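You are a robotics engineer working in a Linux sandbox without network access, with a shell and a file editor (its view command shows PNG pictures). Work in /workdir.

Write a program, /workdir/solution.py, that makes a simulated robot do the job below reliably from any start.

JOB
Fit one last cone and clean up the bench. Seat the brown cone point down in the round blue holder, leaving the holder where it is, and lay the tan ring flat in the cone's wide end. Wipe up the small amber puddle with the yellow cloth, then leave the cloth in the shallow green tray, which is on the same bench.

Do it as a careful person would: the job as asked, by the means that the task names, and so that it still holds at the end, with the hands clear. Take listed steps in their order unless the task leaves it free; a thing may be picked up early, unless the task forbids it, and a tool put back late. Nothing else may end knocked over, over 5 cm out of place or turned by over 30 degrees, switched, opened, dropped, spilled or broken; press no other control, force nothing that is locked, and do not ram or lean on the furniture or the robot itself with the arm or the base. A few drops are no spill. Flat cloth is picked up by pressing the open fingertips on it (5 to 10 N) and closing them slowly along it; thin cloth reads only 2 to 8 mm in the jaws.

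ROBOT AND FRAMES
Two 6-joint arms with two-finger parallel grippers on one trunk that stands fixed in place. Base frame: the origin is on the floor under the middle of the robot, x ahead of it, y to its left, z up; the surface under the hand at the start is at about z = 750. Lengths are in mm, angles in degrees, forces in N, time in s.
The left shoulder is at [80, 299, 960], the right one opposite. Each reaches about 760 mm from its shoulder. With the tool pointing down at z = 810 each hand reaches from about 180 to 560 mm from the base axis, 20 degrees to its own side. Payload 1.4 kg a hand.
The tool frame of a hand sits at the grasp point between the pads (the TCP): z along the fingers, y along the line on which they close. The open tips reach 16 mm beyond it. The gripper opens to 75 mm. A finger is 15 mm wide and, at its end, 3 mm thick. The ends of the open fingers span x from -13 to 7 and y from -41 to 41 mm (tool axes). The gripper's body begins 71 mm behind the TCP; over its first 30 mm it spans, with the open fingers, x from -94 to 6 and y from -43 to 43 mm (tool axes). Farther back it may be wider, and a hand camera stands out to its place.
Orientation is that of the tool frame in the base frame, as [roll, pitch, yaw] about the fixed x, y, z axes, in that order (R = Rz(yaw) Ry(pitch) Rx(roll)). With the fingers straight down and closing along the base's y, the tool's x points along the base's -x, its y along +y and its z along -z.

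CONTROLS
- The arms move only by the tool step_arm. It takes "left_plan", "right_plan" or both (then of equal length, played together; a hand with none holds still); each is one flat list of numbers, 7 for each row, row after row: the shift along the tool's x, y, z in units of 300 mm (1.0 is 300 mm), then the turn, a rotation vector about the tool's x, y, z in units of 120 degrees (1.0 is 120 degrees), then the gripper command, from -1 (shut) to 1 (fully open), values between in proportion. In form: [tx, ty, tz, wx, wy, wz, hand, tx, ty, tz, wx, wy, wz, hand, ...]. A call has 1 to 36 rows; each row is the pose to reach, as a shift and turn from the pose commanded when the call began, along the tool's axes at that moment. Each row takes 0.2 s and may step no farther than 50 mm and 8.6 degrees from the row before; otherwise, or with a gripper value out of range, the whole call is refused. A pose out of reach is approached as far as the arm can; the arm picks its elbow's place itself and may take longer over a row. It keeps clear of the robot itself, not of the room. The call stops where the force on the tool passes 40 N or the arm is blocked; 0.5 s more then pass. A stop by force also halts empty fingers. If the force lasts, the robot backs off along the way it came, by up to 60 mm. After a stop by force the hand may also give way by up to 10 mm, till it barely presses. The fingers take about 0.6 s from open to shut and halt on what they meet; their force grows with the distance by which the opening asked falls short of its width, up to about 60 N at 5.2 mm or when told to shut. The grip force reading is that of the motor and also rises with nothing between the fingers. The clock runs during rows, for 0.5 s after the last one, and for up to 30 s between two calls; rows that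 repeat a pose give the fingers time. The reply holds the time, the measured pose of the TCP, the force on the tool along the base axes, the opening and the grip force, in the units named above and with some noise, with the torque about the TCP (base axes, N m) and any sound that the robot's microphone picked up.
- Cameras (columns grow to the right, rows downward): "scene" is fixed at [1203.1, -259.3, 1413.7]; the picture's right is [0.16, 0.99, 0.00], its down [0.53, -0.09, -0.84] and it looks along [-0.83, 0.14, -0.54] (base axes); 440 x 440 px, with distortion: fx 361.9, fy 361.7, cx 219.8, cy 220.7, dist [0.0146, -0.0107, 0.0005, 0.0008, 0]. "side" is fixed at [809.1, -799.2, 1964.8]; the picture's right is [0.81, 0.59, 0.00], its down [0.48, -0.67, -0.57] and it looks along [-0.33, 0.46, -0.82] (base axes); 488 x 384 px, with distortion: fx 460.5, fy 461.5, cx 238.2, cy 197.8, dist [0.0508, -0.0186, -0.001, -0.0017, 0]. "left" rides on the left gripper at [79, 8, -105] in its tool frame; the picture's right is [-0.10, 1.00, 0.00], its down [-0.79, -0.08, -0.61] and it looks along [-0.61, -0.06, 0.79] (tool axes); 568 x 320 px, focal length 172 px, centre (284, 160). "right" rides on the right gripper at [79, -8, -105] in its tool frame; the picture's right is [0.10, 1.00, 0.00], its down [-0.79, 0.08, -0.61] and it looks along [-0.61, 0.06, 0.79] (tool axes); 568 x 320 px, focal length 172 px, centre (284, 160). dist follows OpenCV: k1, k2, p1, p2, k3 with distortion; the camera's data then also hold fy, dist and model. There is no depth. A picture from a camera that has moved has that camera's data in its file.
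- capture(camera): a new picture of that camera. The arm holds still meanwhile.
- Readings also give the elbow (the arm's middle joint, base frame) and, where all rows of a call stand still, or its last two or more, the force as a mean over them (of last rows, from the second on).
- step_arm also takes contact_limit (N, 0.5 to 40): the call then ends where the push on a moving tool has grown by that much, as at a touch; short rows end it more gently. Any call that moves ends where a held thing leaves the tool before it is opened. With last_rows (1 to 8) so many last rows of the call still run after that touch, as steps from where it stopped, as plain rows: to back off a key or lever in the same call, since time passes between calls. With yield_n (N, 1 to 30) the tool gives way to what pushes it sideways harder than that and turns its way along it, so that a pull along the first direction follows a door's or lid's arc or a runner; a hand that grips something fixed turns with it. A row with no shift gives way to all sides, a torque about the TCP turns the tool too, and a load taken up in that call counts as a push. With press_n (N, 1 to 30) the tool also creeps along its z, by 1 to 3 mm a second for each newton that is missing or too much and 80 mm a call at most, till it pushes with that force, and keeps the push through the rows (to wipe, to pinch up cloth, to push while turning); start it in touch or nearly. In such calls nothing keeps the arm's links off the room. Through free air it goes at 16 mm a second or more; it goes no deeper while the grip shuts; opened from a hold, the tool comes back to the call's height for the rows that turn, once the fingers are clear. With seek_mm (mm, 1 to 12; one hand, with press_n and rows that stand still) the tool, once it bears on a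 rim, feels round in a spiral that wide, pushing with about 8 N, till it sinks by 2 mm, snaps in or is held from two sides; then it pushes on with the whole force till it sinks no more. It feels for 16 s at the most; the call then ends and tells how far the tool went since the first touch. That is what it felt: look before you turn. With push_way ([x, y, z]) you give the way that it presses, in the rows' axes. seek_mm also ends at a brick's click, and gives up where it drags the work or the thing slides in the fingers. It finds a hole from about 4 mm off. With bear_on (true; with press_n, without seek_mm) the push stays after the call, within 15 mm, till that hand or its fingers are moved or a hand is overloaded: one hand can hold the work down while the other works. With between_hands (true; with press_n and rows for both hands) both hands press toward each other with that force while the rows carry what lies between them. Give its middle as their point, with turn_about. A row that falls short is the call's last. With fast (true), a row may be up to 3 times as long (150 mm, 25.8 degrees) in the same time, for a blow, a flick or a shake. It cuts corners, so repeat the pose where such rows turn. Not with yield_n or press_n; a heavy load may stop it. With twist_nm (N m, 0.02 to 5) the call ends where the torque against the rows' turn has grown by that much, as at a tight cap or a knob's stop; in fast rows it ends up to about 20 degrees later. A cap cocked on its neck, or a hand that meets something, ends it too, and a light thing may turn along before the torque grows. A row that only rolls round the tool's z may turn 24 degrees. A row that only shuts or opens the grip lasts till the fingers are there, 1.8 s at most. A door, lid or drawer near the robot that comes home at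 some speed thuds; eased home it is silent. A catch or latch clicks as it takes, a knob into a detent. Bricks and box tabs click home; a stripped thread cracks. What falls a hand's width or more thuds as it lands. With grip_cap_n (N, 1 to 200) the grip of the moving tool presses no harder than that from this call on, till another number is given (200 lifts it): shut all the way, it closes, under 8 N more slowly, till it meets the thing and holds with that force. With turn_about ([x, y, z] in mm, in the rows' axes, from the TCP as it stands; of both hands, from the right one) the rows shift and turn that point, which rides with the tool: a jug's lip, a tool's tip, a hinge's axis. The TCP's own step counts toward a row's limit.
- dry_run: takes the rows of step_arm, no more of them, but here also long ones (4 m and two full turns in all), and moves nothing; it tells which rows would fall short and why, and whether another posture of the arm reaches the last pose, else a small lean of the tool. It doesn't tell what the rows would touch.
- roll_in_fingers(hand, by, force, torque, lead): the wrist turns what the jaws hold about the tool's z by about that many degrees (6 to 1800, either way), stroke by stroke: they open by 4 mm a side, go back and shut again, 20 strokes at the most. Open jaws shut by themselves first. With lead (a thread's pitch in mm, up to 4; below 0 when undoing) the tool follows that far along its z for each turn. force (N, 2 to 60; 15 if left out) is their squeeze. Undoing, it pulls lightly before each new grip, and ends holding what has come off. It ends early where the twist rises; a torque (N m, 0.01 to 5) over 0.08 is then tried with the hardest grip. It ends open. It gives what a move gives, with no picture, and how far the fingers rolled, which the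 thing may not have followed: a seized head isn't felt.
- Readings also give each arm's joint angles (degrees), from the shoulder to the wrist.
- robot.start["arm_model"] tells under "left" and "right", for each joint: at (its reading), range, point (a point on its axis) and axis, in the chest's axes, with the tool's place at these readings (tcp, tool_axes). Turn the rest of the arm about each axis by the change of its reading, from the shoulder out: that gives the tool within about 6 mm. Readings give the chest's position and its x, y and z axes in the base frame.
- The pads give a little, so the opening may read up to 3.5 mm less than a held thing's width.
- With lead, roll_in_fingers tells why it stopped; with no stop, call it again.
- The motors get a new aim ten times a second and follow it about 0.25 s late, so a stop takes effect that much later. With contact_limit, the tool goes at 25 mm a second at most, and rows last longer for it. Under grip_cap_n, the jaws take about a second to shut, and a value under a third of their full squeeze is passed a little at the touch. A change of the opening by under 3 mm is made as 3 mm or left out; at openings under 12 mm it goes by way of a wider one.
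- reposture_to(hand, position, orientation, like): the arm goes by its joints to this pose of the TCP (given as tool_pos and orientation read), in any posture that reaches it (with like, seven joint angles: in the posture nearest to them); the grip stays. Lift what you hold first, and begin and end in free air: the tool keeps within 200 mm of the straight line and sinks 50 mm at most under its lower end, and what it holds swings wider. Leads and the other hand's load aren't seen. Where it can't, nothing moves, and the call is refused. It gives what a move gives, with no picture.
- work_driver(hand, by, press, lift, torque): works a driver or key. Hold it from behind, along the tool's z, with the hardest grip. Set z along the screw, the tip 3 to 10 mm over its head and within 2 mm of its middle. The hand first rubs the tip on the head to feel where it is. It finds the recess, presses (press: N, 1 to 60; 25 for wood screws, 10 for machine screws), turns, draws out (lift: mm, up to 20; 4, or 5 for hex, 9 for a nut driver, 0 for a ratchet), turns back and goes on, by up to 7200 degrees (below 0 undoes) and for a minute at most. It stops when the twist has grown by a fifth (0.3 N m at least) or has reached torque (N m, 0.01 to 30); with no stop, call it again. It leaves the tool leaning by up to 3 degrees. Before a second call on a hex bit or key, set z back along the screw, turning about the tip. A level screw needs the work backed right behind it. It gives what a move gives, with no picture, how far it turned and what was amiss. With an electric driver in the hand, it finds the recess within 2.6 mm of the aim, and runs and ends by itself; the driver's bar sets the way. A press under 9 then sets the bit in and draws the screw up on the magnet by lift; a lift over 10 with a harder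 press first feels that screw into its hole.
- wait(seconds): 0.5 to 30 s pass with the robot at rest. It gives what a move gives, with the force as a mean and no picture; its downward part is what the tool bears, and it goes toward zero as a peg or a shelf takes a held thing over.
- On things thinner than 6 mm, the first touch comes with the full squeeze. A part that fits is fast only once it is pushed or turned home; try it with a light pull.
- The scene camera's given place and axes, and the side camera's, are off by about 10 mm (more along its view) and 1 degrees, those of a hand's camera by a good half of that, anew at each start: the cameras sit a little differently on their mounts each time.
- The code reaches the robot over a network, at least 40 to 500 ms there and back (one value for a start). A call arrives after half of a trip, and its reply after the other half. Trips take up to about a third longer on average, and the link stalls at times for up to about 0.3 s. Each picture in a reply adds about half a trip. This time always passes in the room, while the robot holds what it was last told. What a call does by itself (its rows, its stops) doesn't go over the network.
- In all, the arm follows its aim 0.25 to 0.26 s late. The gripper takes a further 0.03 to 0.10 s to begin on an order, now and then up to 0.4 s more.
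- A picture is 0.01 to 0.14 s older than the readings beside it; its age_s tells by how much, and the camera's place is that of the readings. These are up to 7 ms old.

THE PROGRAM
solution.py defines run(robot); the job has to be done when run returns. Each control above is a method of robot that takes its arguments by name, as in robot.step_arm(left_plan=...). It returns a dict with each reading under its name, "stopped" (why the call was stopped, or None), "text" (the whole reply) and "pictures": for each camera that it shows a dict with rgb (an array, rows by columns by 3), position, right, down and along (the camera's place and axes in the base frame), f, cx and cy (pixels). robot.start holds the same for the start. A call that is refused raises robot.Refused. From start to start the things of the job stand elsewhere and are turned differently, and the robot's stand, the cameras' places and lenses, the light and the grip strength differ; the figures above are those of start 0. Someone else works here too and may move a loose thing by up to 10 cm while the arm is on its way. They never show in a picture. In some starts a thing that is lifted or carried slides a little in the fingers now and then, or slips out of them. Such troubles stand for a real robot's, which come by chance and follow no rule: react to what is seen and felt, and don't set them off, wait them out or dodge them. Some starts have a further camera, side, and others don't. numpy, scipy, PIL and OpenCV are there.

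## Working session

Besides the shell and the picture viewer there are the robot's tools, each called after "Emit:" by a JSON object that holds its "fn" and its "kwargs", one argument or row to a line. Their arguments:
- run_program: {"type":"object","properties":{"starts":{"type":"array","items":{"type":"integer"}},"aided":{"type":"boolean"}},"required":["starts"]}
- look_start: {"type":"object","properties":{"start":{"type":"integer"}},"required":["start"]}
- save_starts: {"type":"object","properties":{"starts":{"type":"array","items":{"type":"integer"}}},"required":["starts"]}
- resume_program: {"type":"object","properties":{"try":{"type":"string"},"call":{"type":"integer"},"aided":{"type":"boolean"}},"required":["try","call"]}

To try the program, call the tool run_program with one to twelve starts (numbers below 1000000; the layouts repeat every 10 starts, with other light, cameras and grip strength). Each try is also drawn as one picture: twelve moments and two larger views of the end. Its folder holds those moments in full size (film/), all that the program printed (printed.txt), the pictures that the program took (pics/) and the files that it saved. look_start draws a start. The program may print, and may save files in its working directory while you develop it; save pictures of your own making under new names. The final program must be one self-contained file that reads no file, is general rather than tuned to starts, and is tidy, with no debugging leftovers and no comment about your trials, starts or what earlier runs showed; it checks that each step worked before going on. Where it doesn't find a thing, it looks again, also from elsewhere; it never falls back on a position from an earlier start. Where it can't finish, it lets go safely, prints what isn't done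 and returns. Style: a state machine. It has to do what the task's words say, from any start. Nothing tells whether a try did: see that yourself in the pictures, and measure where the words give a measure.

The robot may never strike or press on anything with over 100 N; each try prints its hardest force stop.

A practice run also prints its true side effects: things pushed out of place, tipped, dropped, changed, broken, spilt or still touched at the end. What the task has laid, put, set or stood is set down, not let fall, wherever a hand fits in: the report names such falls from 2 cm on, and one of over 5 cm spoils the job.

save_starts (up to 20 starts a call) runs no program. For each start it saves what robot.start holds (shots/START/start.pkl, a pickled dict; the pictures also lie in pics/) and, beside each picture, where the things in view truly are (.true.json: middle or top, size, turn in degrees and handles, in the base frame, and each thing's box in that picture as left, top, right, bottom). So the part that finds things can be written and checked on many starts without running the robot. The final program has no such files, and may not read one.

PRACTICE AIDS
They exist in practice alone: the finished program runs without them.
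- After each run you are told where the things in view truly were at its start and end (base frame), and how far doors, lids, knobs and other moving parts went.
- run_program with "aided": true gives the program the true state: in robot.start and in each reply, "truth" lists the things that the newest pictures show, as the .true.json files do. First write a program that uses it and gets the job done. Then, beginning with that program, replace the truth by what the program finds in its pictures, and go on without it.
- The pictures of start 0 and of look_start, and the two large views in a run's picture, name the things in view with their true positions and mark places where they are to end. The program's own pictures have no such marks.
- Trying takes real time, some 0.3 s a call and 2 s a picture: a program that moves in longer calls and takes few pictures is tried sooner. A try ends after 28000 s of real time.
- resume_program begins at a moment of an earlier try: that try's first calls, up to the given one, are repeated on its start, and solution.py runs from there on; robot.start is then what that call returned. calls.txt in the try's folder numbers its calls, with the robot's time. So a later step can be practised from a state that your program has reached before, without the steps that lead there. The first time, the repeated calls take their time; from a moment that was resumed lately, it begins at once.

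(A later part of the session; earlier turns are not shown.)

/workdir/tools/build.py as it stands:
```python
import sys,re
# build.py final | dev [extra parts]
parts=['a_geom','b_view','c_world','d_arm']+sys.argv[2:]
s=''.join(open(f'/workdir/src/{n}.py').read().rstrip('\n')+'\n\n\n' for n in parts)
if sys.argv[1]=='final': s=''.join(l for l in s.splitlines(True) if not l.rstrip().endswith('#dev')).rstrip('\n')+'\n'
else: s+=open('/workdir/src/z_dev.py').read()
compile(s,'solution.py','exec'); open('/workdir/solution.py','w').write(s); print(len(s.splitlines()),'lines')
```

```bash
cd /workdir; cat src/c_world.py
```

```text
# ---------------------------------------------------------------- arm geometry

# Near a straight elbow the readings trail the arm by seconds; such postures are kept away from.
STRAIGHT_ELBOW = 20.0
# Degrees that each joint gives per N m.
GIVE = np.array([0.72, 0.72, 0.72, 5.7, 5.7, 5.7])


class Chain:
    """An arm's joints, from the model that the robot gives."""

    def __init__(self, start, hand):
        model, chest = start["arm_model"][hand], np.array(start["chest position"], float)
        self.used = [k for k, axis in enumerate(model["axis"]) if norm(axis) > 0.5]
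        self.rest = np.array(model["at"], float)[self.used]
        self.limits = np.array(model["range"], float)[self.used]
        self.points = np.array(model["point"], float)[self.used] + chest
        self.axes = np.array([np.divide(model["axis"][k], norm(model["axis"][k])) for k in self.used])
        u, _, vt = np.linalg.svd(np.array(model["tool_axes"], float).T)
        self.tool = frame(u @ vt, model["tcp"] + chest)
        self.shoulder = self.points[0]

    def links(self, joints):
        """The motion of each link from its rest."""
        motions, motion = [], np.eye(4)
        for point, axis, angle in zip(self.points, self.axes, joints - self.rest):
            axes = turn(axis * angle)
            motion = motion @ frame(axes, point - axes @ point)
            motions.append(motion)
        return motions

    def pose(self, joints):
        return self.links(joints)[-1] @ self.tool

    def room(self, joints):
        return min(*joints - self.limits[:, 0], *self.limits[:, 1] - joints, joints[2] - STRAIGHT_ELBOW)

    def lead(self, joints, push):
        """By how much the joints' orders must lead for the fingertips to push down with a force."""
        links = self.links(joints)
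        tip = carry(links[-1] @ self.tool, (0, 0, TIP))
        return GIVE * [link[:3, :3] @ axis @ np.cross(tip - carry(link, point), -UP * push) / 1000
                       for link, point, axis in zip(links, self.points, self.axes)]

    def solve(self, goal, joints=None):
        """Joint angles for a tool pose, and the degrees left to the nearest limit (below 0: none)."""
        scale = np.array([1, 1, 1, 3, 3, 3.0])
        if joints is None:
            joints = np.r_[self.axes[0, 2] * bearing(goal[:3, 3] - self.shoulder), self.rest[1:]]
        for _ in range(40):
            links = self.links(joints)
            pose = links[-1] @ self.tool
            error = gap(pose, goal) * scale
            if norm(error) < 0.02:
                return joints, self.room(joints)
            columns = []
            for link, point, axis in zip(links, self.points, self.axes):
                axis = link[:3, :3] @ axis
                columns.append(np.r_[np.radians(np.cross(axis, pose[:3, 3] - carry(link, point))), axis] * scale)
            jacobian = np.array(columns).T
            step = np.linalg.solve(jacobian.T @ jacobian + 0.01 * np.eye(6), jacobian.T @ error)
            joints = np.clip(joints + step * min(1.0, 20 / np.abs(step).max()), *self.limits.T)
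        return joints, -norm(error)


# ---------------------------------------------------------------- what is known

HANDS = ("left", "right")
THINGS = ("holder", "tray", "cone", "ring")
# Doubt at the start.  An arm: six joint offsets, a shift of its foot, its camera's mount.
ARM_DOUBT = [0.6, 0.6, 0.7, 2.7, 2.7, 2.7, 12, 12, 8, 3.5, 3.5, 5.5, 0.5, 0.5, 0.5]
CAMERA_DOUBT = [7, 7, 12, 0.8, 0.8, 0.8]
HAND_WOBBLE, CAMERA_WOBBLE = [0.6] * 3 + [0.15] * 3, [0.3] * 3 + [0.03] * 3
FREE, CREEP = np.array([300.0, 300.0, 100.0]), np.array([0.15, 0.15, 0.2])


class World:
    """A Kalman filter over the errors of arms and cameras and the places of the things at rest."""

    def __init__(self, start):
        self.chains = {hand: Chain(start, hand) for hand in HANDS}
        doubts = {**dict.fromkeys(HANDS, ARM_DOUBT), "scene": CAMERA_DOUBT, "side": CAMERA_DOUBT,
                  **dict.fromkeys(THINGS, FREE)}
        ends = np.cumsum([len(doubt) for doubt in doubts.values()])
        self.slot = {name: np.arange(end - len(doubt), end) for (name, doubt), end in zip(doubts.items(), ends)}
        self.x = np.zeros(ends[-1])
        self.cov = np.diag(np.concatenate(list(doubts.values())) ** 2.0)
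        self.rests = {}
        self.mounts = {hand: inv(pose_read(start, hand)) @ View(hand, start["pictures"][hand]).pose_read
                       for hand in HANDS}

    def knows(self, name):
        return name in self.rests

    def forget(self, name):
        self.rests.pop(name, None)

    def place(self, name):
        return standing(*self.x[self.slot[name]]) @ self.rests[name]

    def doubt(self, name):
        return np.sqrt(np.diag(self.cov)[self.slot[name]])

    def correction(self, hand, joints, errors=None):
        """What takes a tool pose as read to the true one."""
        errors = self.x[self.slot[hand]] if errors is None else errors
        chain = self.chains[hand]
        return shift(*errors[6:9]) @ chain.pose(joints + errors[:6]) @ inv(chain.pose(joints))

    def as_read(self, hand, true):
        """What the arm reads at a true tool pose, and the degrees left to its nearest limit."""
        chain = self.chains[hand]
        joints = chain.solve(true)[0]
        for _ in range(2):
            read = inv(self.correction(hand, joints)) @ true
            joints, room = chain.solve(read, joints)
        return read, room

    def mount(self, hand, errors=None):
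        errors = self.x[self.slot[hand]] if errors is None else errors
        return self.mounts[hand] @ from_six(errors[9:])

    def camera(self, view, errors=None):
        errors = self.x[self.slot[view.camera]] if errors is None else errors
        if view.camera in HANDS:
            return self.correction(view.camera, view.joints, errors) @ view.pose_read @ from_six(errors[9:])
        return view.pose_read @ from_six(errors)

    def measure_mount(self, view):
        """Learn from the empty fingers in the picture how the camera sits on its hand."""
        hand, slot = view.camera, self.slot[view.camera][9:]
        doubt, start = np.array(ARM_DOUBT[9:]), self.x[slot]
        six = np.zeros(6)
        for reach in (12, 8, 5, 3, 2, 2):
            edges = view.finger_edges(inv(self.mounts[hand] @ from_six(start + six)), reach)
            if len(edges.points) < 40:
                return

            def misfit(x):
                return view.misfit(inv(self.mounts[hand] @ from_six(start + x)), edges)
            six = refine(misfit, six, doubt, reach)
        value, jacobian = slopes(misfit, six)
        if np.median(np.abs(value)) < 0.3:
            rows = np.zeros((len(value), len(self.x)))
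            rows[:, slot] = jacobian
            self.x, self.cov = informed(self.x, self.cov, rows, jacobian @ six - value, edge_weights(value))

    def update(self, view, sightings, wanted):
        """Take in the outlines of things at rest; returns the names of those that were believed.

        Only a wanted thing that shows well is believed to have been moved.
        """
        sightings = dict(sightings)
        while sightings:
            x, cov, slots, worst, cost = self.solve(view, sightings)
            if cost < 1.0:
                break
            del sightings[worst]
        else:
            return set()
        believed = set()
        for name, (fit, rest) in sightings.items():
            old, new = self.slot[name], slots[name]
            if self.knows(name):
                rows = np.zeros((3, len(x)))
                rows[:, old], rows[:, new] = -np.eye(3), np.eye(3)
                change = x[new] - x[old]
                change[2] = wrapped(change[2], period_of(name, rest))
                x[old[2]] = x[new[2]] - change[2]
                pixel = norm(fit.pose[:3, 3] - view.pose[:3, 3]) / view.focal[0]
                noise = (np.array([0.3, 0.3, 0.3 if name == "tray" else 2.0]) * pixel) ** 2
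                cov[old, old] += np.square(CREEP)
                if change @ np.linalg.solve(rows @ cov @ rows.T + np.diag(noise), change) < 30:
                    x, cov = informed(x, cov, rows, -change, 1 / noise)
                    believed.add(name)
                    continue
                log("MOVED?" if name in wanted else "moved?", name, change, fit.match, fit.seen)  #dev
                if name not in wanted or fit.match < 0.8 or fit.seen < 0.5:
                    continue
            # The thing is new or was moved: its fresh place takes over from the old one.
            order = np.arange(len(x))
            order[old], order[new] = new, old
            x, cov = x[order], cov[np.ix_(order, order)]
            self.rests[name] = rest
            believed.add(name)
        size = len(self.x)
        self.x, self.cov = x[:size], cov[:size, :size]
        view.pose = self.camera(view) @ from_six(x[size:size + 6])
        return believed

    def solve(self, view, sightings):
        """The state enlarged by this picture's own pose error and fresh places of the things in it."""
        size, own = len(self.x), self.slot[view.camera]
        wobble = np.arange(size, size + 6)
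        slots = {name: size + 6 + 3 * k + np.arange(3) for k, name in enumerate(sightings)}
        outlines, places, round_holder = {}, [], False
        for name, (fit, rest) in sightings.items():
            pose, outlines[name] = fit.pose, fit.edges
            if name == "holder":
                socket = view.socket_edges(pose)
                round_holder = not socket
                if socket:
                    pose = socket[0]
                    outer = fit.edges._replace(points=carry(inv(pose) @ fit.pose, fit.edges.points))
                    outlines[name] = Edges(*map(np.concatenate, zip(outer, socket[1])))
            places.append(footing(pose @ inv(rest)))
        prior = np.concatenate([self.x, np.zeros(6), *places])
        doubts = np.r_[HAND_WOBBLE if view.camera in HANDS else CAMERA_WOBBLE, np.tile(FREE, len(sightings))]
        prior_cov = np.zeros((len(prior),) * 2)
        prior_cov[:size, :size], prior_cov[size:, size:] = self.cov, np.diag(doubts ** 2)
        free = np.concatenate([own, wobble, *slots.values()])
        bounds = np.cumsum([len(edges.points) for edges in outlines.values()])[:-1]

        def misfit(part):
            state = prior.copy()
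            state[free] = part
            to_camera = inv(self.camera(view, state[own]) @ from_six(state[wobble]))
            if round_holder:
                state[slots["holder"][2]] = prior[slots["holder"][2]]
            return np.concatenate([view.misfit(to_camera @ standing(*state[slots[name]]) @ rest, outlines[name])
                                   for name, (_, rest) in sightings.items()])

        x = prior
        for scale in (8, 4, 2, 1, 0.5, 0.4, 0.4):
            value, jacobian = slopes(misfit, x[free])
            rows = np.zeros((len(value), len(x)))
            rows[:, free] = jacobian
            weights = np.concatenate([edge_weights(part, scale) for part in np.split(value, bounds)])
            x, cov = informed(prior, prior_cov, rows, rows @ (x - prior) - value, weights)
        left = dict(zip(outlines, (np.percentile(np.abs(part), 70) for part in np.split(misfit(x[free]), bounds))))
        worst = max(left, key=left.get)
        strain = (x - prior)[:size + 6]
        strain = strain @ np.linalg.solve(prior_cov[:size + 6, :size + 6], strain)
        return x, cov, slots, worst, max(left[worst] / 0.8, strain / 60)


def period_of(name, rest):
    """The turn about the vertical that leaves a resting thing alike."""
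    return SHAPES[name].period if abs(rest[2, 2]) > 0.9999 else 360


def informed(x, cov, rows, change, weights):
    """A Gaussian belief after measuring that rows @ (new x - x) equals change."""
    weighted = rows.T * weights
    cov = np.linalg.solve(np.eye(len(x)) + cov @ weighted @ rows, cov)
    cov = (cov + cov.T) / 2
    return x + cov @ weighted @ change, cov


def pose_read(reading, hand):
    axes = Rotation.from_euler("xyz", reading[hand + "_orientation"], degrees=True).as_matrix()
    return frame(axes, reading[hand + "_tool_pos"])


# ---------------------------------------------------------------- finding things

Sighting = namedtuple("Sighting", "fit rest")
MIDDLE_HEIGHT = {"cone": 70.0, "holder": 25.0, "ring": 12.0, "tray": 35.0}
AT_REST = (100, 100, 12, 3, 3, 30)


def on_work_area(point):
    return 130 < point[0] < 850 and abs(point[1]) < 680


def guesses(view, name, rest):
    """Poses of a resting thing under the patches of its colour that are about its size."""
    middle, period = carry(rest, MIDDLE_HEIGHT[name] * UP), period_of(name, rest)
    for blob in view.blobs(name)[:5]:
        at = view.on_level(np.argwhere(blob).mean(0)[::-1], BENCH + middle[2])[0]
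        for yaw in range(0, period, {"holder": period, "tray": 30}.get(name, 20)):
            pose = standing(*at[:2], yaw) @ shift(*-middle[:2]) @ rest
            if on_work_area(at) and 0.25 < blob.sum() / max(view.silhouette(name, pose).sum(), 1) < 2.5:
                yield pose


def sight(view, name, rest, hint=None):
    """A thing that rests in a given way: where it was if it is still there, else anywhere; or None."""
    best = None if hint is None else view.fit(name, hint, AT_REST, (5, 3, 2, 2))
    if best is None or best.match < (0.6 if name == "ring" else 0.75) or best.seen < 0.3:
        reaches = (20, 14, 10, 6, 4, 3, 2, 2)[0 if name == "tray" else 2:]
        fits = [view.fit(name, guess, AT_REST, reaches) for guess in guesses(view, name, rest)]
        fits = [fit for fit in fits if fit.match > 0.6 and fit.seen > 0.4 and on_work_area(fit.pose[:, 3])]
        if not fits:
            return None
        best = max(fits, key=lambda fit: fit.match)
    if name == "ring":
        base = best.pose @ inv(rest)
        best = view.best_corner(name, standing(*footing(base), base[2, 3]) @ rest, (100, 100, 12, 1, 1, 30))
    return Sighting(best, rest)


def sight_anew(view, name):
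    """A thing in whichever rest fits it best, with the usual one favoured; or None."""
    best, to_beat = None, 0.0
    for rest in RESTS[name]:
        sighting = sight(view, name, rest) if to_beat < 0.97 else None
        if sighting:
            merit = sighting.fit.match - 0.01 * abs((sighting.fit.pose @ inv(rest))[2, 3] - BENCH)
            log("anew", view.camera, name, rest[2, 2], sighting.fit.match, merit)  #dev
            if merit > to_beat:
                best, to_beat = sighting, merit + 0.05
    return best


def largest_patch(mask):
    labels, count = ndimage.label(mask)
    return labels == 1 + np.bincount(labels.ravel())[1:].argmax() if count else mask


def cloth_on_grid(views, z=BENCH + 3):
    return largest_patch(np.any([view.overhead(view.masks["cloth"], z) for view in views], axis=0))


def amber_patches(view):
    """Middle and area of each roundish amber patch that has bare bench about it."""
    amber = ndimage.binary_fill_holes(view.overhead(view.masks["puddle"]))
    labels, count = ndimage.label(ndimage.binary_opening(amber, np.ones((5, 5))))
    bare, patches = view.overhead(view.bare), []
    for patch in (labels == k + 1 for k in range(count)):
        area = patch.sum() * CELL ** 2
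        if 400 < area < 10000:
            short, long = np.sqrt(np.linalg.eigvalsh(np.cov(GRID[patch].T)))
            about = ndimage.binary_dilation(patch, iterations=8) & ~ndimage.binary_dilation(patch, iterations=4)
            if long < 2.5 * short and bare[about].mean() > 0.5:
                patches.append((GRID[patch].mean(0), area))
    return patches


def puddle_in(views):
    """The middle of the amber patch that most pictures, two at the least, put in the same place."""
    patches = [(k, *patch) for k, view in enumerate(views) for patch in amber_patches(view)]
    groups = [[other for other in patches if norm(other[1] - middle) < 30] for _, middle, _ in patches]
    best = max(groups, key=lambda group: len({k for k, _, _ in group}), default=[])
    if len({k for k, _, _ in best}) < 2:
        return None
    return np.average([middle for _, middle, _ in best], 0, [area for _, _, area in best])


def amber_left(view, puddle):
    """The amber area that a picture shows where the puddle was, or None if the place is hidden."""
    near = norm(GRID - puddle, axis=2) < 45
    amber = view.overhead(view.masks["puddle"])
    if (amber | view.overhead(view.bare))[near].mean() < 0.9:
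        return None
    return ndimage.binary_opening(amber, np.ones((3, 3)))[near].sum() * CELL ** 2
```

```bash
cd /workdir; cat src/a_geom.py src/b_view.py
```

```text
"""Seat the cone in its holder, lay the ring in it, wipe up the puddle, put the cloth in the tray.

Things are found by colour and measured by fitting their outlines.  The same outlines calibrate the
arms and cameras as the job goes on, so that all moves are planned in true bench coordinates.
Lengths are in mm, angles in degrees; a pose is a 4 x 4 matrix.
"""
from collections import namedtuple

import cv2
import numpy as np
from numpy.linalg import inv, norm
from scipy import ndimage
from scipy.spatial import ConvexHull
from scipy.spatial.transform import Rotation

BENCH = 750.0
UP = np.array([0.0, 0.0, 1.0])


class Trouble(Exception):
    """A step cannot be carried on with."""


# ---------------------------------------------------------------- geometry

def turn(vector):
    return cv2.Rodrigues(np.radians(np.asarray(vector, float)))[0]


def turn_of(matrix):
    return Rotation.from_matrix(matrix[:3, :3]).as_rotvec(degrees=True)


def frame(axes=np.eye(3), at=(0, 0, 0)):
    pose = np.eye(4)
    pose[:3, :3], pose[:3, 3] = axes, at
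    return pose


def shift(x=0.0, y=0.0, z=0.0):
    return frame(at=(x, y, z))


def spin(x=0.0, y=0.0, z=0.0):
    return frame(turn((x, y, z)))


def from_six(six):
    return frame(turn(six[3:]), six[:3])


def to_six(pose):
    return np.r_[pose[:3, 3], turn_of(pose)]


def nudged(pose, six):
    """The pose shifted, and turned about its own origin, along the base axes."""
    return frame(turn(six[3:]) @ pose[:3, :3], pose[:3, 3] + six[:3])


def gap(pose, goal):
    """The nudge that takes the pose to the goal."""
    return np.r_[goal[:3, 3] - pose[:3, 3], turn_of(goal[:3, :3] @ pose[:3, :3].T)]


def carry(pose, points):
    return np.asarray(points, float) @ pose[:3, :3].T + pose[:3, 3]


def standing(x, y, yaw, z=BENCH):
    return frame(turn((0, 0, yaw)), (x, y, z))


def footing(pose):
    """The x, y and yaw of a pose."""
    return np.array([*pose[:2, 3], bearing(pose[:, 0])])


def pointing_down(at, yaw=0.0, lean=0.0):
    """A tool pose; the fingers lean forward, away from the hand's camera."""
    return frame(turn((0, 0, yaw)) @ np.diag([-1.0, 1.0, -1.0]) @ turn((0, -lean, 0)), at)


def backed(tool, z):
    """The tool at a height, if it is lower: drawn back along its fingers, then raised."""
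    tool = tool @ shift(z=-np.clip((z - tool[2, 3]) / -tool[2, 2], 0, 120))
    return shift(z=max(0.0, z - tool[2, 3])) @ tool


def between(first, last, count):
    """Poses evenly spaced on the straight way from one to another, the last included."""
    return [nudged(first, gap(first, last) * k / count) for k in range(1, count + 1)]


def six_turns(pose):
    return [pose @ spin(z=angle) for angle in range(0, 360, 60)]


def nearest_turn(pose, other):
    """A six-sided thing's pose, in the turn that comes nearest to another pose."""
    return min(six_turns(pose), key=lambda turned: norm(gap(other, turned)[3:]))


def bearing(vector):
    return np.degrees(np.arctan2(vector[1], vector[0]))


def heading(angle):
    return np.array([np.cos(np.radians(angle)), np.sin(np.radians(angle)), 0.0])


def tilt_of(pose):
    return np.degrees(np.arccos(np.clip(pose[2, 2], -1, 1)))


def wrapped(angle, period=360.0):
    return (angle + period / 2) % period - period / 2


def slopes(function, x, step=1e-3):
    """A function's value and its Jacobian."""
    value = function(x)
    return value, np.array([(function(x + step * e) - value) / step for e in np.eye(len(x))]).T


# ---------------------------------------------------------------- shapes

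def polygon(radius, z, sides=6, first=0.0):
    return np.array([radius * heading(first + 360 * k / sides) + z * UP for k in range(sides)])


def rounded_box(half_x, half_y, radius, z):
    return np.array([radius * heading(90 * k + a) + (sx * (half_x - radius), sy * (half_y - radius), z)
                     for k, (sx, sy) in enumerate(((1, 1), (-1, 1), (-1, -1), (1, -1)))
                     for a in range(0, 91, 15)])


def bulging_hexagon(corners, flats, z):
    """Six arcs, from the distances of their ends and of their middles."""
    ends = polygon(1, 0) * np.c_[corners] + z * UP
    middles = polygon(1, 0, first=30) * np.c_[flats] + z * UP
    return np.concatenate([ends * (1 - t) * (1 - 2 * t) + middles * 4 * t * (1 - t)
                           + np.roll(ends, -1, 0) * t * (2 * t - 1) for t in (0, .2, .4, .6, .8)])


CONE_HEIGHT, CONE_FLAT, CONE_SLOPE = 99.0, 35.3, 19.0
RING_RIM, RING_HEIGHT, RING_WIDTH = 14.4, 16.0, 58.0
RING_TOP = bulging_hexagon([34.4, 32.4, 32.4, 32.5, 33.9, 31.1],
                           [30.7, 29.5, 29.2, 30.7, 28.9, 30.0], RING_RIM)
HOLDER_HEIGHT = 52.0
TRAY_HALF, TRAY_HEIGHT = np.array([129.0, 154.0]), 52.0

# Convex parts in the thing's own frame (origin under its middle), the turn that leaves it alike,
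# and the pixels by which its edge shows inside its true outline.
Shape = namedtuple("Shape", "parts period inset")
SHAPES = {
    "cone": Shape([np.r_[polygon(40.6, CONE_HEIGHT), polygon(2.1, 0)]], 60, 0.3),
    "holder": Shape([np.r_[polygon(40.2, 0, 48), polygon(40.2, 7.2, 48)],
                     np.r_[polygon(27.7, 0, 48), polygon(27.7, HOLDER_HEIGHT, 48)]], 60, 0.3),
    "socket": Shape([polygon(21.6, HOLDER_HEIGHT)], 60, 0.3),
    "ring": Shape([np.r_[RING_TOP, polygon(18.9, 0)]], 60, 0.1),
    "held ring": Shape([np.r_[RING_TOP, polygon(18.9, 0)]], 60, 0.1),
    "laid ring": Shape([RING_TOP], 60, 0.1),
    "tray": Shape([np.r_[rounded_box(*TRAY_HALF, 20, TRAY_HEIGHT), rounded_box(*TRAY_HALF, 20, 50),
                         rounded_box(*TRAY_HALF - 22, 12, 0)]], 180, -0.3),
}

# The ways in which a thing can rest on the bench, the usual one first.
UPRIGHT = np.eye(4)
ON_ITS_SIDE = shift(x=-60, z=1.7) @ spin(y=90 - CONE_SLOPE) @ spin(z=-90)
UPSIDE_DOWN = shift(z=RING_HEIGHT) @ spin(x=180)
RESTS = {"holder": [UPRIGHT], "tray": [UPRIGHT], "cone": [UPRIGHT, ON_ITS_SIDE], "ring": [UPRIGHT, UPSIDE_DOWN]}

# A finger's outline as its hand's camera sees it, in tool axes, y counted from the pad's face.
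FINGER = np.array([(7.7, 12.9, -30.5), (7.7, 6.9, -16.5), (7.7, 5.0, -8.5), (7.7, 3.7, -0.5),
                   (7.7, 2.6, 5.5), (7.7, 1.5, 11.5), (5.8, 0.2, 14.5), (-3.5, -0.2, 14.5),
                   (-7.0, -0.1, 11.5), (-13.3, 0.1, 5.5), (-19.1, 0.3, -0.5), (-26.6, 0.6, -10.5),
                   (-34.4, 0.8, -20.5), (-46.1, 1.3, -35.5)])
TIP = 16.0


def hand_points(opening):
    """Points all over a hand, in its tool's axes: fingers, body, camera and wrist."""
    pad = opening / 2
    boxes = [((-13, 8), (pad, pad + 5), (-5, TIP)), ((-34, 8), (pad, pad + 13), (-30, -5)),
             ((-50, 8), (pad, pad + 25), (-55, -30)), ((-94, 8), (0, 50), (-101, -42)),
             ((60, 102), (0, 25), (-125, -90)), ((-140, 10), (0, 45), (-200, -130))]
    half = np.concatenate([np.stack(np.meshgrid(*[np.linspace(low, high, int((high - low) / 14) + 2)
                                                  for low, high in box]), -1).reshape(-1, 3) for box in boxes])
    return np.r_[half, half * (1, -1, 1)]


def clearance(points, name, pose):
    """The least distance of some points from a thing."""
    own = np.c_[carry(inv(pose), points), np.ones(len(points))]
    return min((own @ ConvexHull(part).equations.T).max(1).min() for part in SHAPES[name].parts)


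# ---------------------------------------------------------------- pictures

# Hue range and least strength, in the plane of log(R/G) and log(G/B) measured from the bench.
COLOURS = {"cone": (-30, 27, 0.13), "ring": (33, 61, 0.13), "puddle": (61, 79, 0.17),
           "cloth": (79, 100, 0.40), "tray": (135, 180, 0.25), "holder": (-155, -110, 0.20)}
# The mix of R, G and B that rises where a thing ends; shadows don't show in the coloured mixes.
BRIGHTNESS = (0.3, 0.59, 0.11)
EDGE_MIX = {"ring": (-1.6, 0.0, 1.6), "tray": (1.0, -1.0, 0.0), "laid ring": (-0.5, -1.0, 0.0),
            **dict.fromkeys(("cone", "holder", "socket", "finger"), BRIGHTNESS)}

# Pixels by which a picture's true centre lies up and left of the given one.
CENTRE_SHIFT = np.array([0.2, 0.5])
# The bench seen from above, in square cells.
CELL = 2.0
GRID = np.stack(np.meshgrid(np.arange(130, 850, CELL), np.arange(-680, 680, CELL), indexing="ij"), -1)

Edges = namedtuple("Edges", "points pixels normals")
Fit = namedtuple("Fit", "pose edges match seen")


class View:
    """One picture, its lens, the camera's pose as read and the colour of each pixel."""

    def __init__(self, camera, picture):
        self.camera = camera
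        rgb = np.asarray(picture["rgb"], np.float32)
        self.size = np.array(rgb.shape[1::-1])
        self.focal = np.array([picture["f"], picture.get("fy", picture["f"])], float)
        self.centre = np.array([picture["cx"], picture["cy"]], float) - CENTRE_SHIFT
        self.lens = np.array(picture.get("dist", np.zeros(5)), float)
        u, _, vt = np.linalg.svd(np.array([picture["right"], picture["down"], picture["along"]]).T)
        self.pose_read = frame(u @ vt, picture["position"])
        self.pose = self.pose_read
        self.joints = self.opening = self.fingers = None

        logs = np.log(cv2.GaussianBlur(rgb, (0, 0), 1.0) + 6)
        light, red, yellow = logs.mean(2), logs[..., 0] - logs[..., 1], logs[..., 1] - logs[..., 2]
        pale = (np.abs(red) < 0.25) & (np.abs(yellow) < 0.3)
        bench = pale & (light >= np.percentile(light[pale], 60))
        self.rgb = rgb / np.median(rgb[bench], axis=0)
        self.light, red, yellow = (x - np.median(x[bench]) for x in (light, red, yellow))
        hue, strength = np.degrees(np.arctan2(yellow, red)), np.hypot(red, yellow)
        self.masks = {name: (hue > low) & (hue <= high) & (strength > least)
                      for name, (low, high, least) in COLOURS.items()}
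        wide = cv2.GaussianBlur(red, (0, 0), 1.5)
        self.masks["cone"] = (self.masks["cone"] | (self.light < -1.7)) & (wide > 0.12) & (self.light < -0.7)
        for name in ("ring", "puddle", "tray", "holder", "cloth"):
            self.masks[name] &= (self.light > -2.0) & ~self.masks["cone"]
        coloured = np.any(list(self.masks.values()), axis=0)
        self.masks["finger"] = (self.light < -0.85) & ~coloured
        self.masks["laid ring"] = self.masks["ring"]
        self.bare = ~coloured & ~self.masks["finger"]

    def project(self, points):
        """Pixels of points given in the camera's frame."""
        x = points[:, :2] / np.maximum(points[:, 2:], 1.0)
        if self.lens.any():
            k1, k2, p1, p2, k3 = self.lens
            (u, v), r2 = x.T, np.minimum((x ** 2).sum(1), 1.5)
            gain = 1 + k1 * r2 + k2 * r2 ** 2 + k3 * r2 ** 3
            x = np.c_[u * gain + 2 * p1 * u * v + p2 * (r2 + 2 * u * u),
                      v * gain + p1 * (r2 + 2 * v * v) + 2 * p2 * u * v]
        return x * self.focal + self.centre

    def pixels_of(self, points):
        return self.project(carry(inv(self.pose), points))

    def on_level(self, pixels, z):
        """Where the rays through these pixels meet the level z."""
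        x = (np.asarray(pixels, float).reshape(-1, 2) - self.centre) / self.focal
        if self.lens.any():
            x = cv2.undistortPoints(x[:, None], np.eye(3), self.lens)[:, 0]
        rays = np.c_[x, np.ones(len(x))] @ self.pose[:3, :3].T
        return self.pose[:3, 3] + rays * (z - self.pose[2, 3]) / np.minimum(rays[:, 2:], -1e-3)

    def inside(self, pixels, margin=3):
        return ((pixels >= margin) & (pixels <= self.size - 1 - margin)).all(-1)

    @staticmethod
    def sample(image, pixels):
        pixels = pixels.astype(np.float32).reshape(len(pixels), -1, 2)
        return cv2.remap(image.astype(np.float32), pixels[..., 0], pixels[..., 1], cv2.INTER_LINEAR,
                         borderMode=cv2.BORDER_REPLICATE)

    def overhead(self, mask, z=BENCH):
        """A mask of the picture laid on the bench's grid, as if all of it lay at the level z."""
        near = carry(inv(self.pose), np.c_[GRID.reshape(-1, 2), np.full(GRID.size // 2, z)])
        pixels = self.project(near).reshape(GRID.shape)
        ahead = near[:, 2].reshape(GRID.shape[:2]) > 20
        return (self.sample(mask, pixels) > 0.5) & self.inside(pixels) & ahead

    def blobs(self, name, least=12):
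        """Masks of the connected patches of a colour, the largest first."""
        mask = cv2.morphologyEx(self.masks[name].astype(np.uint8), cv2.MORPH_OPEN, np.ones((3, 3)))
        count, labels, stats, _ = cv2.connectedComponentsWithStats(mask)
        order = sorted(range(1, count), key=lambda k: -stats[k, cv2.CC_STAT_AREA])
        return [labels == k for k in order[:12] if stats[k, cv2.CC_STAT_AREA] >= least]

    def silhouette(self, name, pose):
        image = np.zeros(self.light.shape, np.uint8)
        for part in SHAPES[name].parts:
            pixels = np.clip(self.pixels_of(carry(pose, part)), -3000, 3000)
            cv2.fillConvexPoly(image, cv2.convexHull(np.round(pixels * 8).astype(np.int32)), 1, shift=3)
        return image > 0

    def shows(self, name, pose):
        """The share of a thing's silhouette that has its colour."""
        shape = self.silhouette(name, pose)
        return self.masks[name][shape].sum() / max(shape.sum(), 50)

    def outline(self, name, relative):
        """Points of a thing that lie on its outline, and the outward normals there."""
        parts = [(part, carry(relative, part)) for part in SHAPES[name].parts]
        if min(near[:, 2].min() for _, near in parts) < 15:
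            return np.zeros((0, 3)), np.zeros((0, 2))
        hulls = [cv2.convexHull(self.project(near).astype(np.float32), returnPoints=False)[:, 0]
                 for _, near in parts]
        shapes = [self.project(near[hull]) for (_, near), hull in zip(parts, hulls)]
        points, normals = [], []
        for (part, near), hull, corners in zip(parts, hulls, shapes):
            sides = np.roll(corners, -1, 0) - corners
            lengths = np.maximum(norm(sides, axis=1), 1e-6)
            ends = np.cumsum(lengths)
            along = np.arange(0.5, ends[-1], max(2.0, ends[-1] / 150))
            k = np.searchsorted(ends, along)
            t = (1 - (ends[k] - along) / lengths[k])[:, None]
            pixels = corners[k] + sides[k] * t
            normal = sides[k, ::-1] * (1, -1) / lengths[k, None]
            normal *= np.sign(((pixels - corners.mean(0)) * normal).sum(1))[:, None]
            free = np.ones(len(k), bool)
            for other in shapes:
                if other is not corners:
                    free &= [cv2.pointPolygonTest(other.astype(np.float32), tuple(p), True) < -2 for p in pixels]
            first, second = hull[k], np.roll(hull, -1)[k]
            t = t * near[first, 2:] / (t * near[first, 2:] + (1 - t) * near[second, 2:])
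            points.append((part[first] * (1 - t) + part[second] * t)[free])
            normals.append(normal[free])
        return np.concatenate(points), np.concatenate(normals)

    def edges(self, name, relative, points, normals, reach):
        """The edges in the picture that lie nearest to these points of an outline."""
        if not len(points):
            return Edges(points, normals, normals)
        pixels = self.project(carry(relative, points))
        start, good = np.zeros(len(pixels)), np.ones(len(pixels), bool)
        if name not in ("socket", "held ring"):
            t = np.arange(-reach - 1, reach + 1.01, 0.5)
            within = self.sample(self.masks[name], pixels[:, None] + normals[:, None] * t[:, None]) > 0.5
            cost = np.where(within[:, :-1] & ~within[:, 1:], np.abs(t[:-1]), np.inf)
            start, good = t[cost.argmin(1)] + 0.25, np.isfinite(cost.min(1))
        t = np.arange(-4, 4.01, 0.25)
        line = pixels[:, None] + normals[:, None] * (start[:, None] + t)[..., None]
        sideways = normals[:, None, ::-1] * (1, -1)
        colours = np.mean([self.sample(self.rgb, line + sideways * k) for k in (-1, 0, 1)], axis=0)
        if name in EDGE_MIX:
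            profile = colours @ EDGE_MIX[name]
        else:
            contrast = colours[:, t > 2].mean(1) - colours[:, t < -2].mean(1)
            profile = (colours * contrast[:, None]).sum(2) / np.maximum(norm(contrast, axis=1), 1e-6)[:, None]
        rise = ndimage.gaussian_filter1d(profile, 2.0, axis=1, order=1) * (np.abs(t) < 2.3)
        k, rows = rise.argmax(1).clip(1, len(t) - 2), np.arange(len(pixels))
        before, peak, after = rise[rows, k - 1], rise[rows, k], rise[rows, k + 1]
        good &= (peak > (0.004 if name == "socket" else 0.008)) & (before > 0) & (after > 0)
        fine = np.clip(0.5 * (before - after) / np.minimum(before - 2 * peak + after, -1e-9), -1, 1)
        found = pixels + normals * (start + t[k] + 0.25 * fine)[:, None]
        good &= self.inside(found)
        beyond = found + 3 * normals
        if name == "socket":
            for side in (beyond, found - 2 * normals):
                good &= self.sample(self.masks["holder"], side)[:, 0] > 0.9
        elif name == "laid ring":
            good &= self.sample(self.light, found + normals * 1.5)[:, 0] < -0.9
        elif name == "held ring":
            good &= self.sample(self.fingers, beyond)[:, 0] < 0.1
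        else:
            good &= self.sample(self.light, beyond)[:, 0] > (-1.25 if name in ("ring", "tray") else -0.7)
        inset = SHAPES[name].inset if name in SHAPES else 0.0
        return Edges(points[good], (found + inset * normals)[good], normals[good])

    def misfit(self, relative, edges):
        return ((self.project(carry(relative, edges.points)) - edges.pixels) * edges.normals).sum(1)

    def thing_edges(self, name, pose, reach):
        relative = inv(self.pose) @ pose
        return self.edges(name, relative, *self.outline(name, relative), reach)

    def finger_edges(self, relative, reach):
        """Edges of both fingers; relative is the tool's pose in the camera's frame."""
        points, normals = [], []
        corners = FINGER if self.opening > 30 else FINGER[:7]
        for side in (1, -1):
            line = (corners + (0, self.opening / 2, 0)) * (1, side, 1)
            pixels = self.project(carry(relative, line))
            for k in range(len(line) - 1):
                step = pixels[k + 1] - pixels[k]
                count = max(1, int(norm(step) / 1.5))
                points += [line[k] + (line[k + 1] - line[k]) * (j + 0.5) / count for j in range(count)]
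                normals += [side * step[::-1] * (-1, 1) / norm(step)] * count
        return self.edges("finger", relative, np.array(points), np.array(normals), reach)

    def agreement(self, name, pose):
        """How well a thing's silhouette and its colour overlap, and what share of it shows beside the ring."""
        shape, colour = self.silhouette(name, pose), self.masks[name]
        both = (shape & colour).sum()
        if both < 10:
            return 0.0, 0.0
        inner = cv2.erode(shape.astype(np.uint8), np.ones((3, 3))) > 0
        outer = cv2.dilate(shape.astype(np.uint8), np.ones((5, 5))) > 0
        _, labels = cv2.connectedComponents(colour.astype(np.uint8))
        spill = np.isin(labels, np.unique(labels[inner & colour])) & ~outer
        whole = sum(cv2.contourArea(cv2.convexHull(self.pixels_of(carry(pose, part)).astype(np.float32)))
                    for part in SHAPES[name].parts[:1])
        whole = max(whole, shape.sum()) - (shape & self.masks["ring"] & ~colour).sum()
        return both / (both + (inner & self.bare).sum() + spill.sum()), both / whole

    def fit(self, name, guess, spread, reaches=(10, 6, 4, 3, 2, 2)):
        """Fit a thing's outline from a guessed pose; spread is the doubt in its six directions."""
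        six, to_camera = np.zeros(6), inv(self.pose)
        for reach in reaches:
            edges = self.thing_edges(name, nudged(guess, six), reach)
            if len(edges.points) < 10:
                return Fit(guess, edges, 0.0, 0.0)
            six = refine(lambda x: self.misfit(to_camera @ nudged(guess, x), edges), six, spread, reach)
        pose = nudged(guess, six)
        close = 1 / (1 + self.misfit(to_camera @ pose, edges) ** 2)
        match, seen = self.agreement(name, pose)
        return Fit(pose, edges, match * close.mean(), seen)

    def best_corner(self, name, pose, spread):
        """The ring's corners are not quite alike: fit it with each of them in the first one's place."""
        fits = [self.fit(name, turned, spread, (5, 3, 2, 2)) for turned in six_turns(pose)]
        return max(fits, key=lambda fit: fit.match)

    def fit_held_ring(self, held):
        """Fit the ring wherever it has slid between the pads; all poses are in the tool's axes."""
        lines = [self.pixels_of((FINGER + (0, self.opening / 2, 0)) * (1, side, 1)) for side in (1, -1)]
        blank = np.zeros(self.light.shape, np.uint8)
        self.fingers = cv2.dilate(cv2.fillPoly(blank.copy(), np.int32(lines), 1), np.ones((7, 7)))
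        shade = cv2.fillPoly(blank, [np.int32(np.r_[lines[0][7:], lines[1][:6:-1]])], 1) & (self.light < -0.85)
        self.masks["held ring"] = ring = self.masks["ring"] | (shade > 0)
        slides = np.array([(x, 0, z) for x in np.arange(-12, 12.1, 1.0) for z in np.arange(-10, 10.1, 2.0)])
        choices = []
        for pivot in range(-24, 25, 3):
            pose = nudged(held @ shift(z=RING_RIM), np.array([0, 0, 0, 0, pivot, 0.0])) @ shift(z=-RING_RIM)
            points, normals = self.outline("held ring", inv(self.pose) @ pose)
            pixels = self.pixels_of((carry(pose, points) + slides[:, None]).reshape(-1, 3))
            pixels = pixels.reshape(len(slides), -1, 2)
            parted = sum(self.sample(ring, pixels - k * normals) - self.sample(ring, pixels + k * normals)
                         for k in (1, 3))
            scores = (parted * (1 - self.sample(self.fingers, pixels))).sum(1)
            scores -= 0.7 * norm(slides, axis=1) + 0.4 * abs(pivot)
            choices.append((scores.max(), shift(*slides[scores.argmax()]) @ pose))
        return self.fit("held ring", max(choices, key=lambda choice: choice[0])[1], (4, 1.5, 4, 1.5, 5, 1.5), (3, 2, 2))

    def socket_edges(self, holder):
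        """The turn of the holder's six-sided socket and its edges, if they show."""
        best = None
        for angle in range(0, 60, 4):
            pose = holder @ spin(z=angle)
            edges = self.thing_edges("socket", pose, 2)
            off = np.abs(self.misfit(inv(self.pose) @ pose, edges))
            score = np.exp(-off ** 2 / 0.5).sum()
            if best is None or score > best[0]:
                best = score, pose, edges
        score, pose, edges = best
        total = len(self.outline("socket", inv(self.pose) @ pose)[0])
        return (pose, edges) if total >= 28 and score > 0.4 * total else None


def edge_weights(misfit, scale=0.4):
    """Robust weights; neighbouring points of an outline err alike, so many count as few."""
    return 1 / (1 + (misfit / scale) ** 2) / 0.3 ** 2 / max(1.0, len(misfit) / 14)


def refine(misfit, x, spread, reach):
    """A few robust Gauss-Newton steps, with x held to zero as firmly as spread says."""
    prior = np.diag(1 / np.square(np.asarray(spread, float)))
    for _ in range(3):
        value, jacobian = slopes(misfit, x)
        weighted = jacobian.T * edge_weights(value, 0.2 * reach)
        x = x - np.linalg.solve(weighted @ jacobian + prior, weighted @ value + prior @ x)
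    return x
```

```bash
cd /workdir; sed -n 305,345p src/e_job.py; python3 tools/build.py dev e_job f_fault; ls runs | tail -5
```

```text
        return self.next_step

    def put_back(self):
        """Set down what can't be brought to its place."""
        arm, place = self.load.arm, self.load.home
        arm.travel(place)
        arm.move(shift(z=10 if self.load.name == "cloth" else 1) @ place, STEADY)
        self.let_go(4)
        arm.rise(STEADY)
        return self.next_step

    def withdraw(self):
        for arm in (self.left, self.right):
            self.park(arm)
        return None

    def park(self, arm):
        if norm(gap(arm.pose, PARKED[arm.hand])) > 30:
            arm.travel(PARKED[arm.hand], OPEN)

    # ---- the cone

    def cone_in_holder(self, view):
        """The cone's fit if a picture shows it in the holder, else None."""
        seat = self.seat("cone")
        fit = max((view.fit("cone", seat @ spin(z=angle), (8, 8, 8, 6, 6, 20)) for angle in (0, 30)),
                  key=lambda fit: fit.match)
        log("in holder", fit.match, fit.seen, to_six(inv(seat) @ fit.pose))  #dev
        return fit if fit.match > 0.6 and fit.seen > 0.4 and norm(gap(seat, fit.pose)[:2]) < 15 else None

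    def find_cone(self):
        self.need(self.left, "holder")
        for view, found in self.looks(self.left, "cone"):
            if self.cone_in_holder(view):
                self.world.forget("cone")
                return self.check_cone
            if "cone" in found:
                return self.take_cone
        raise Trouble("the cone wasn't found")

    def take_cone(self):
1802 lines
021_start15006
021_start16006
021_start17005
021_start17008
021_start2001
```

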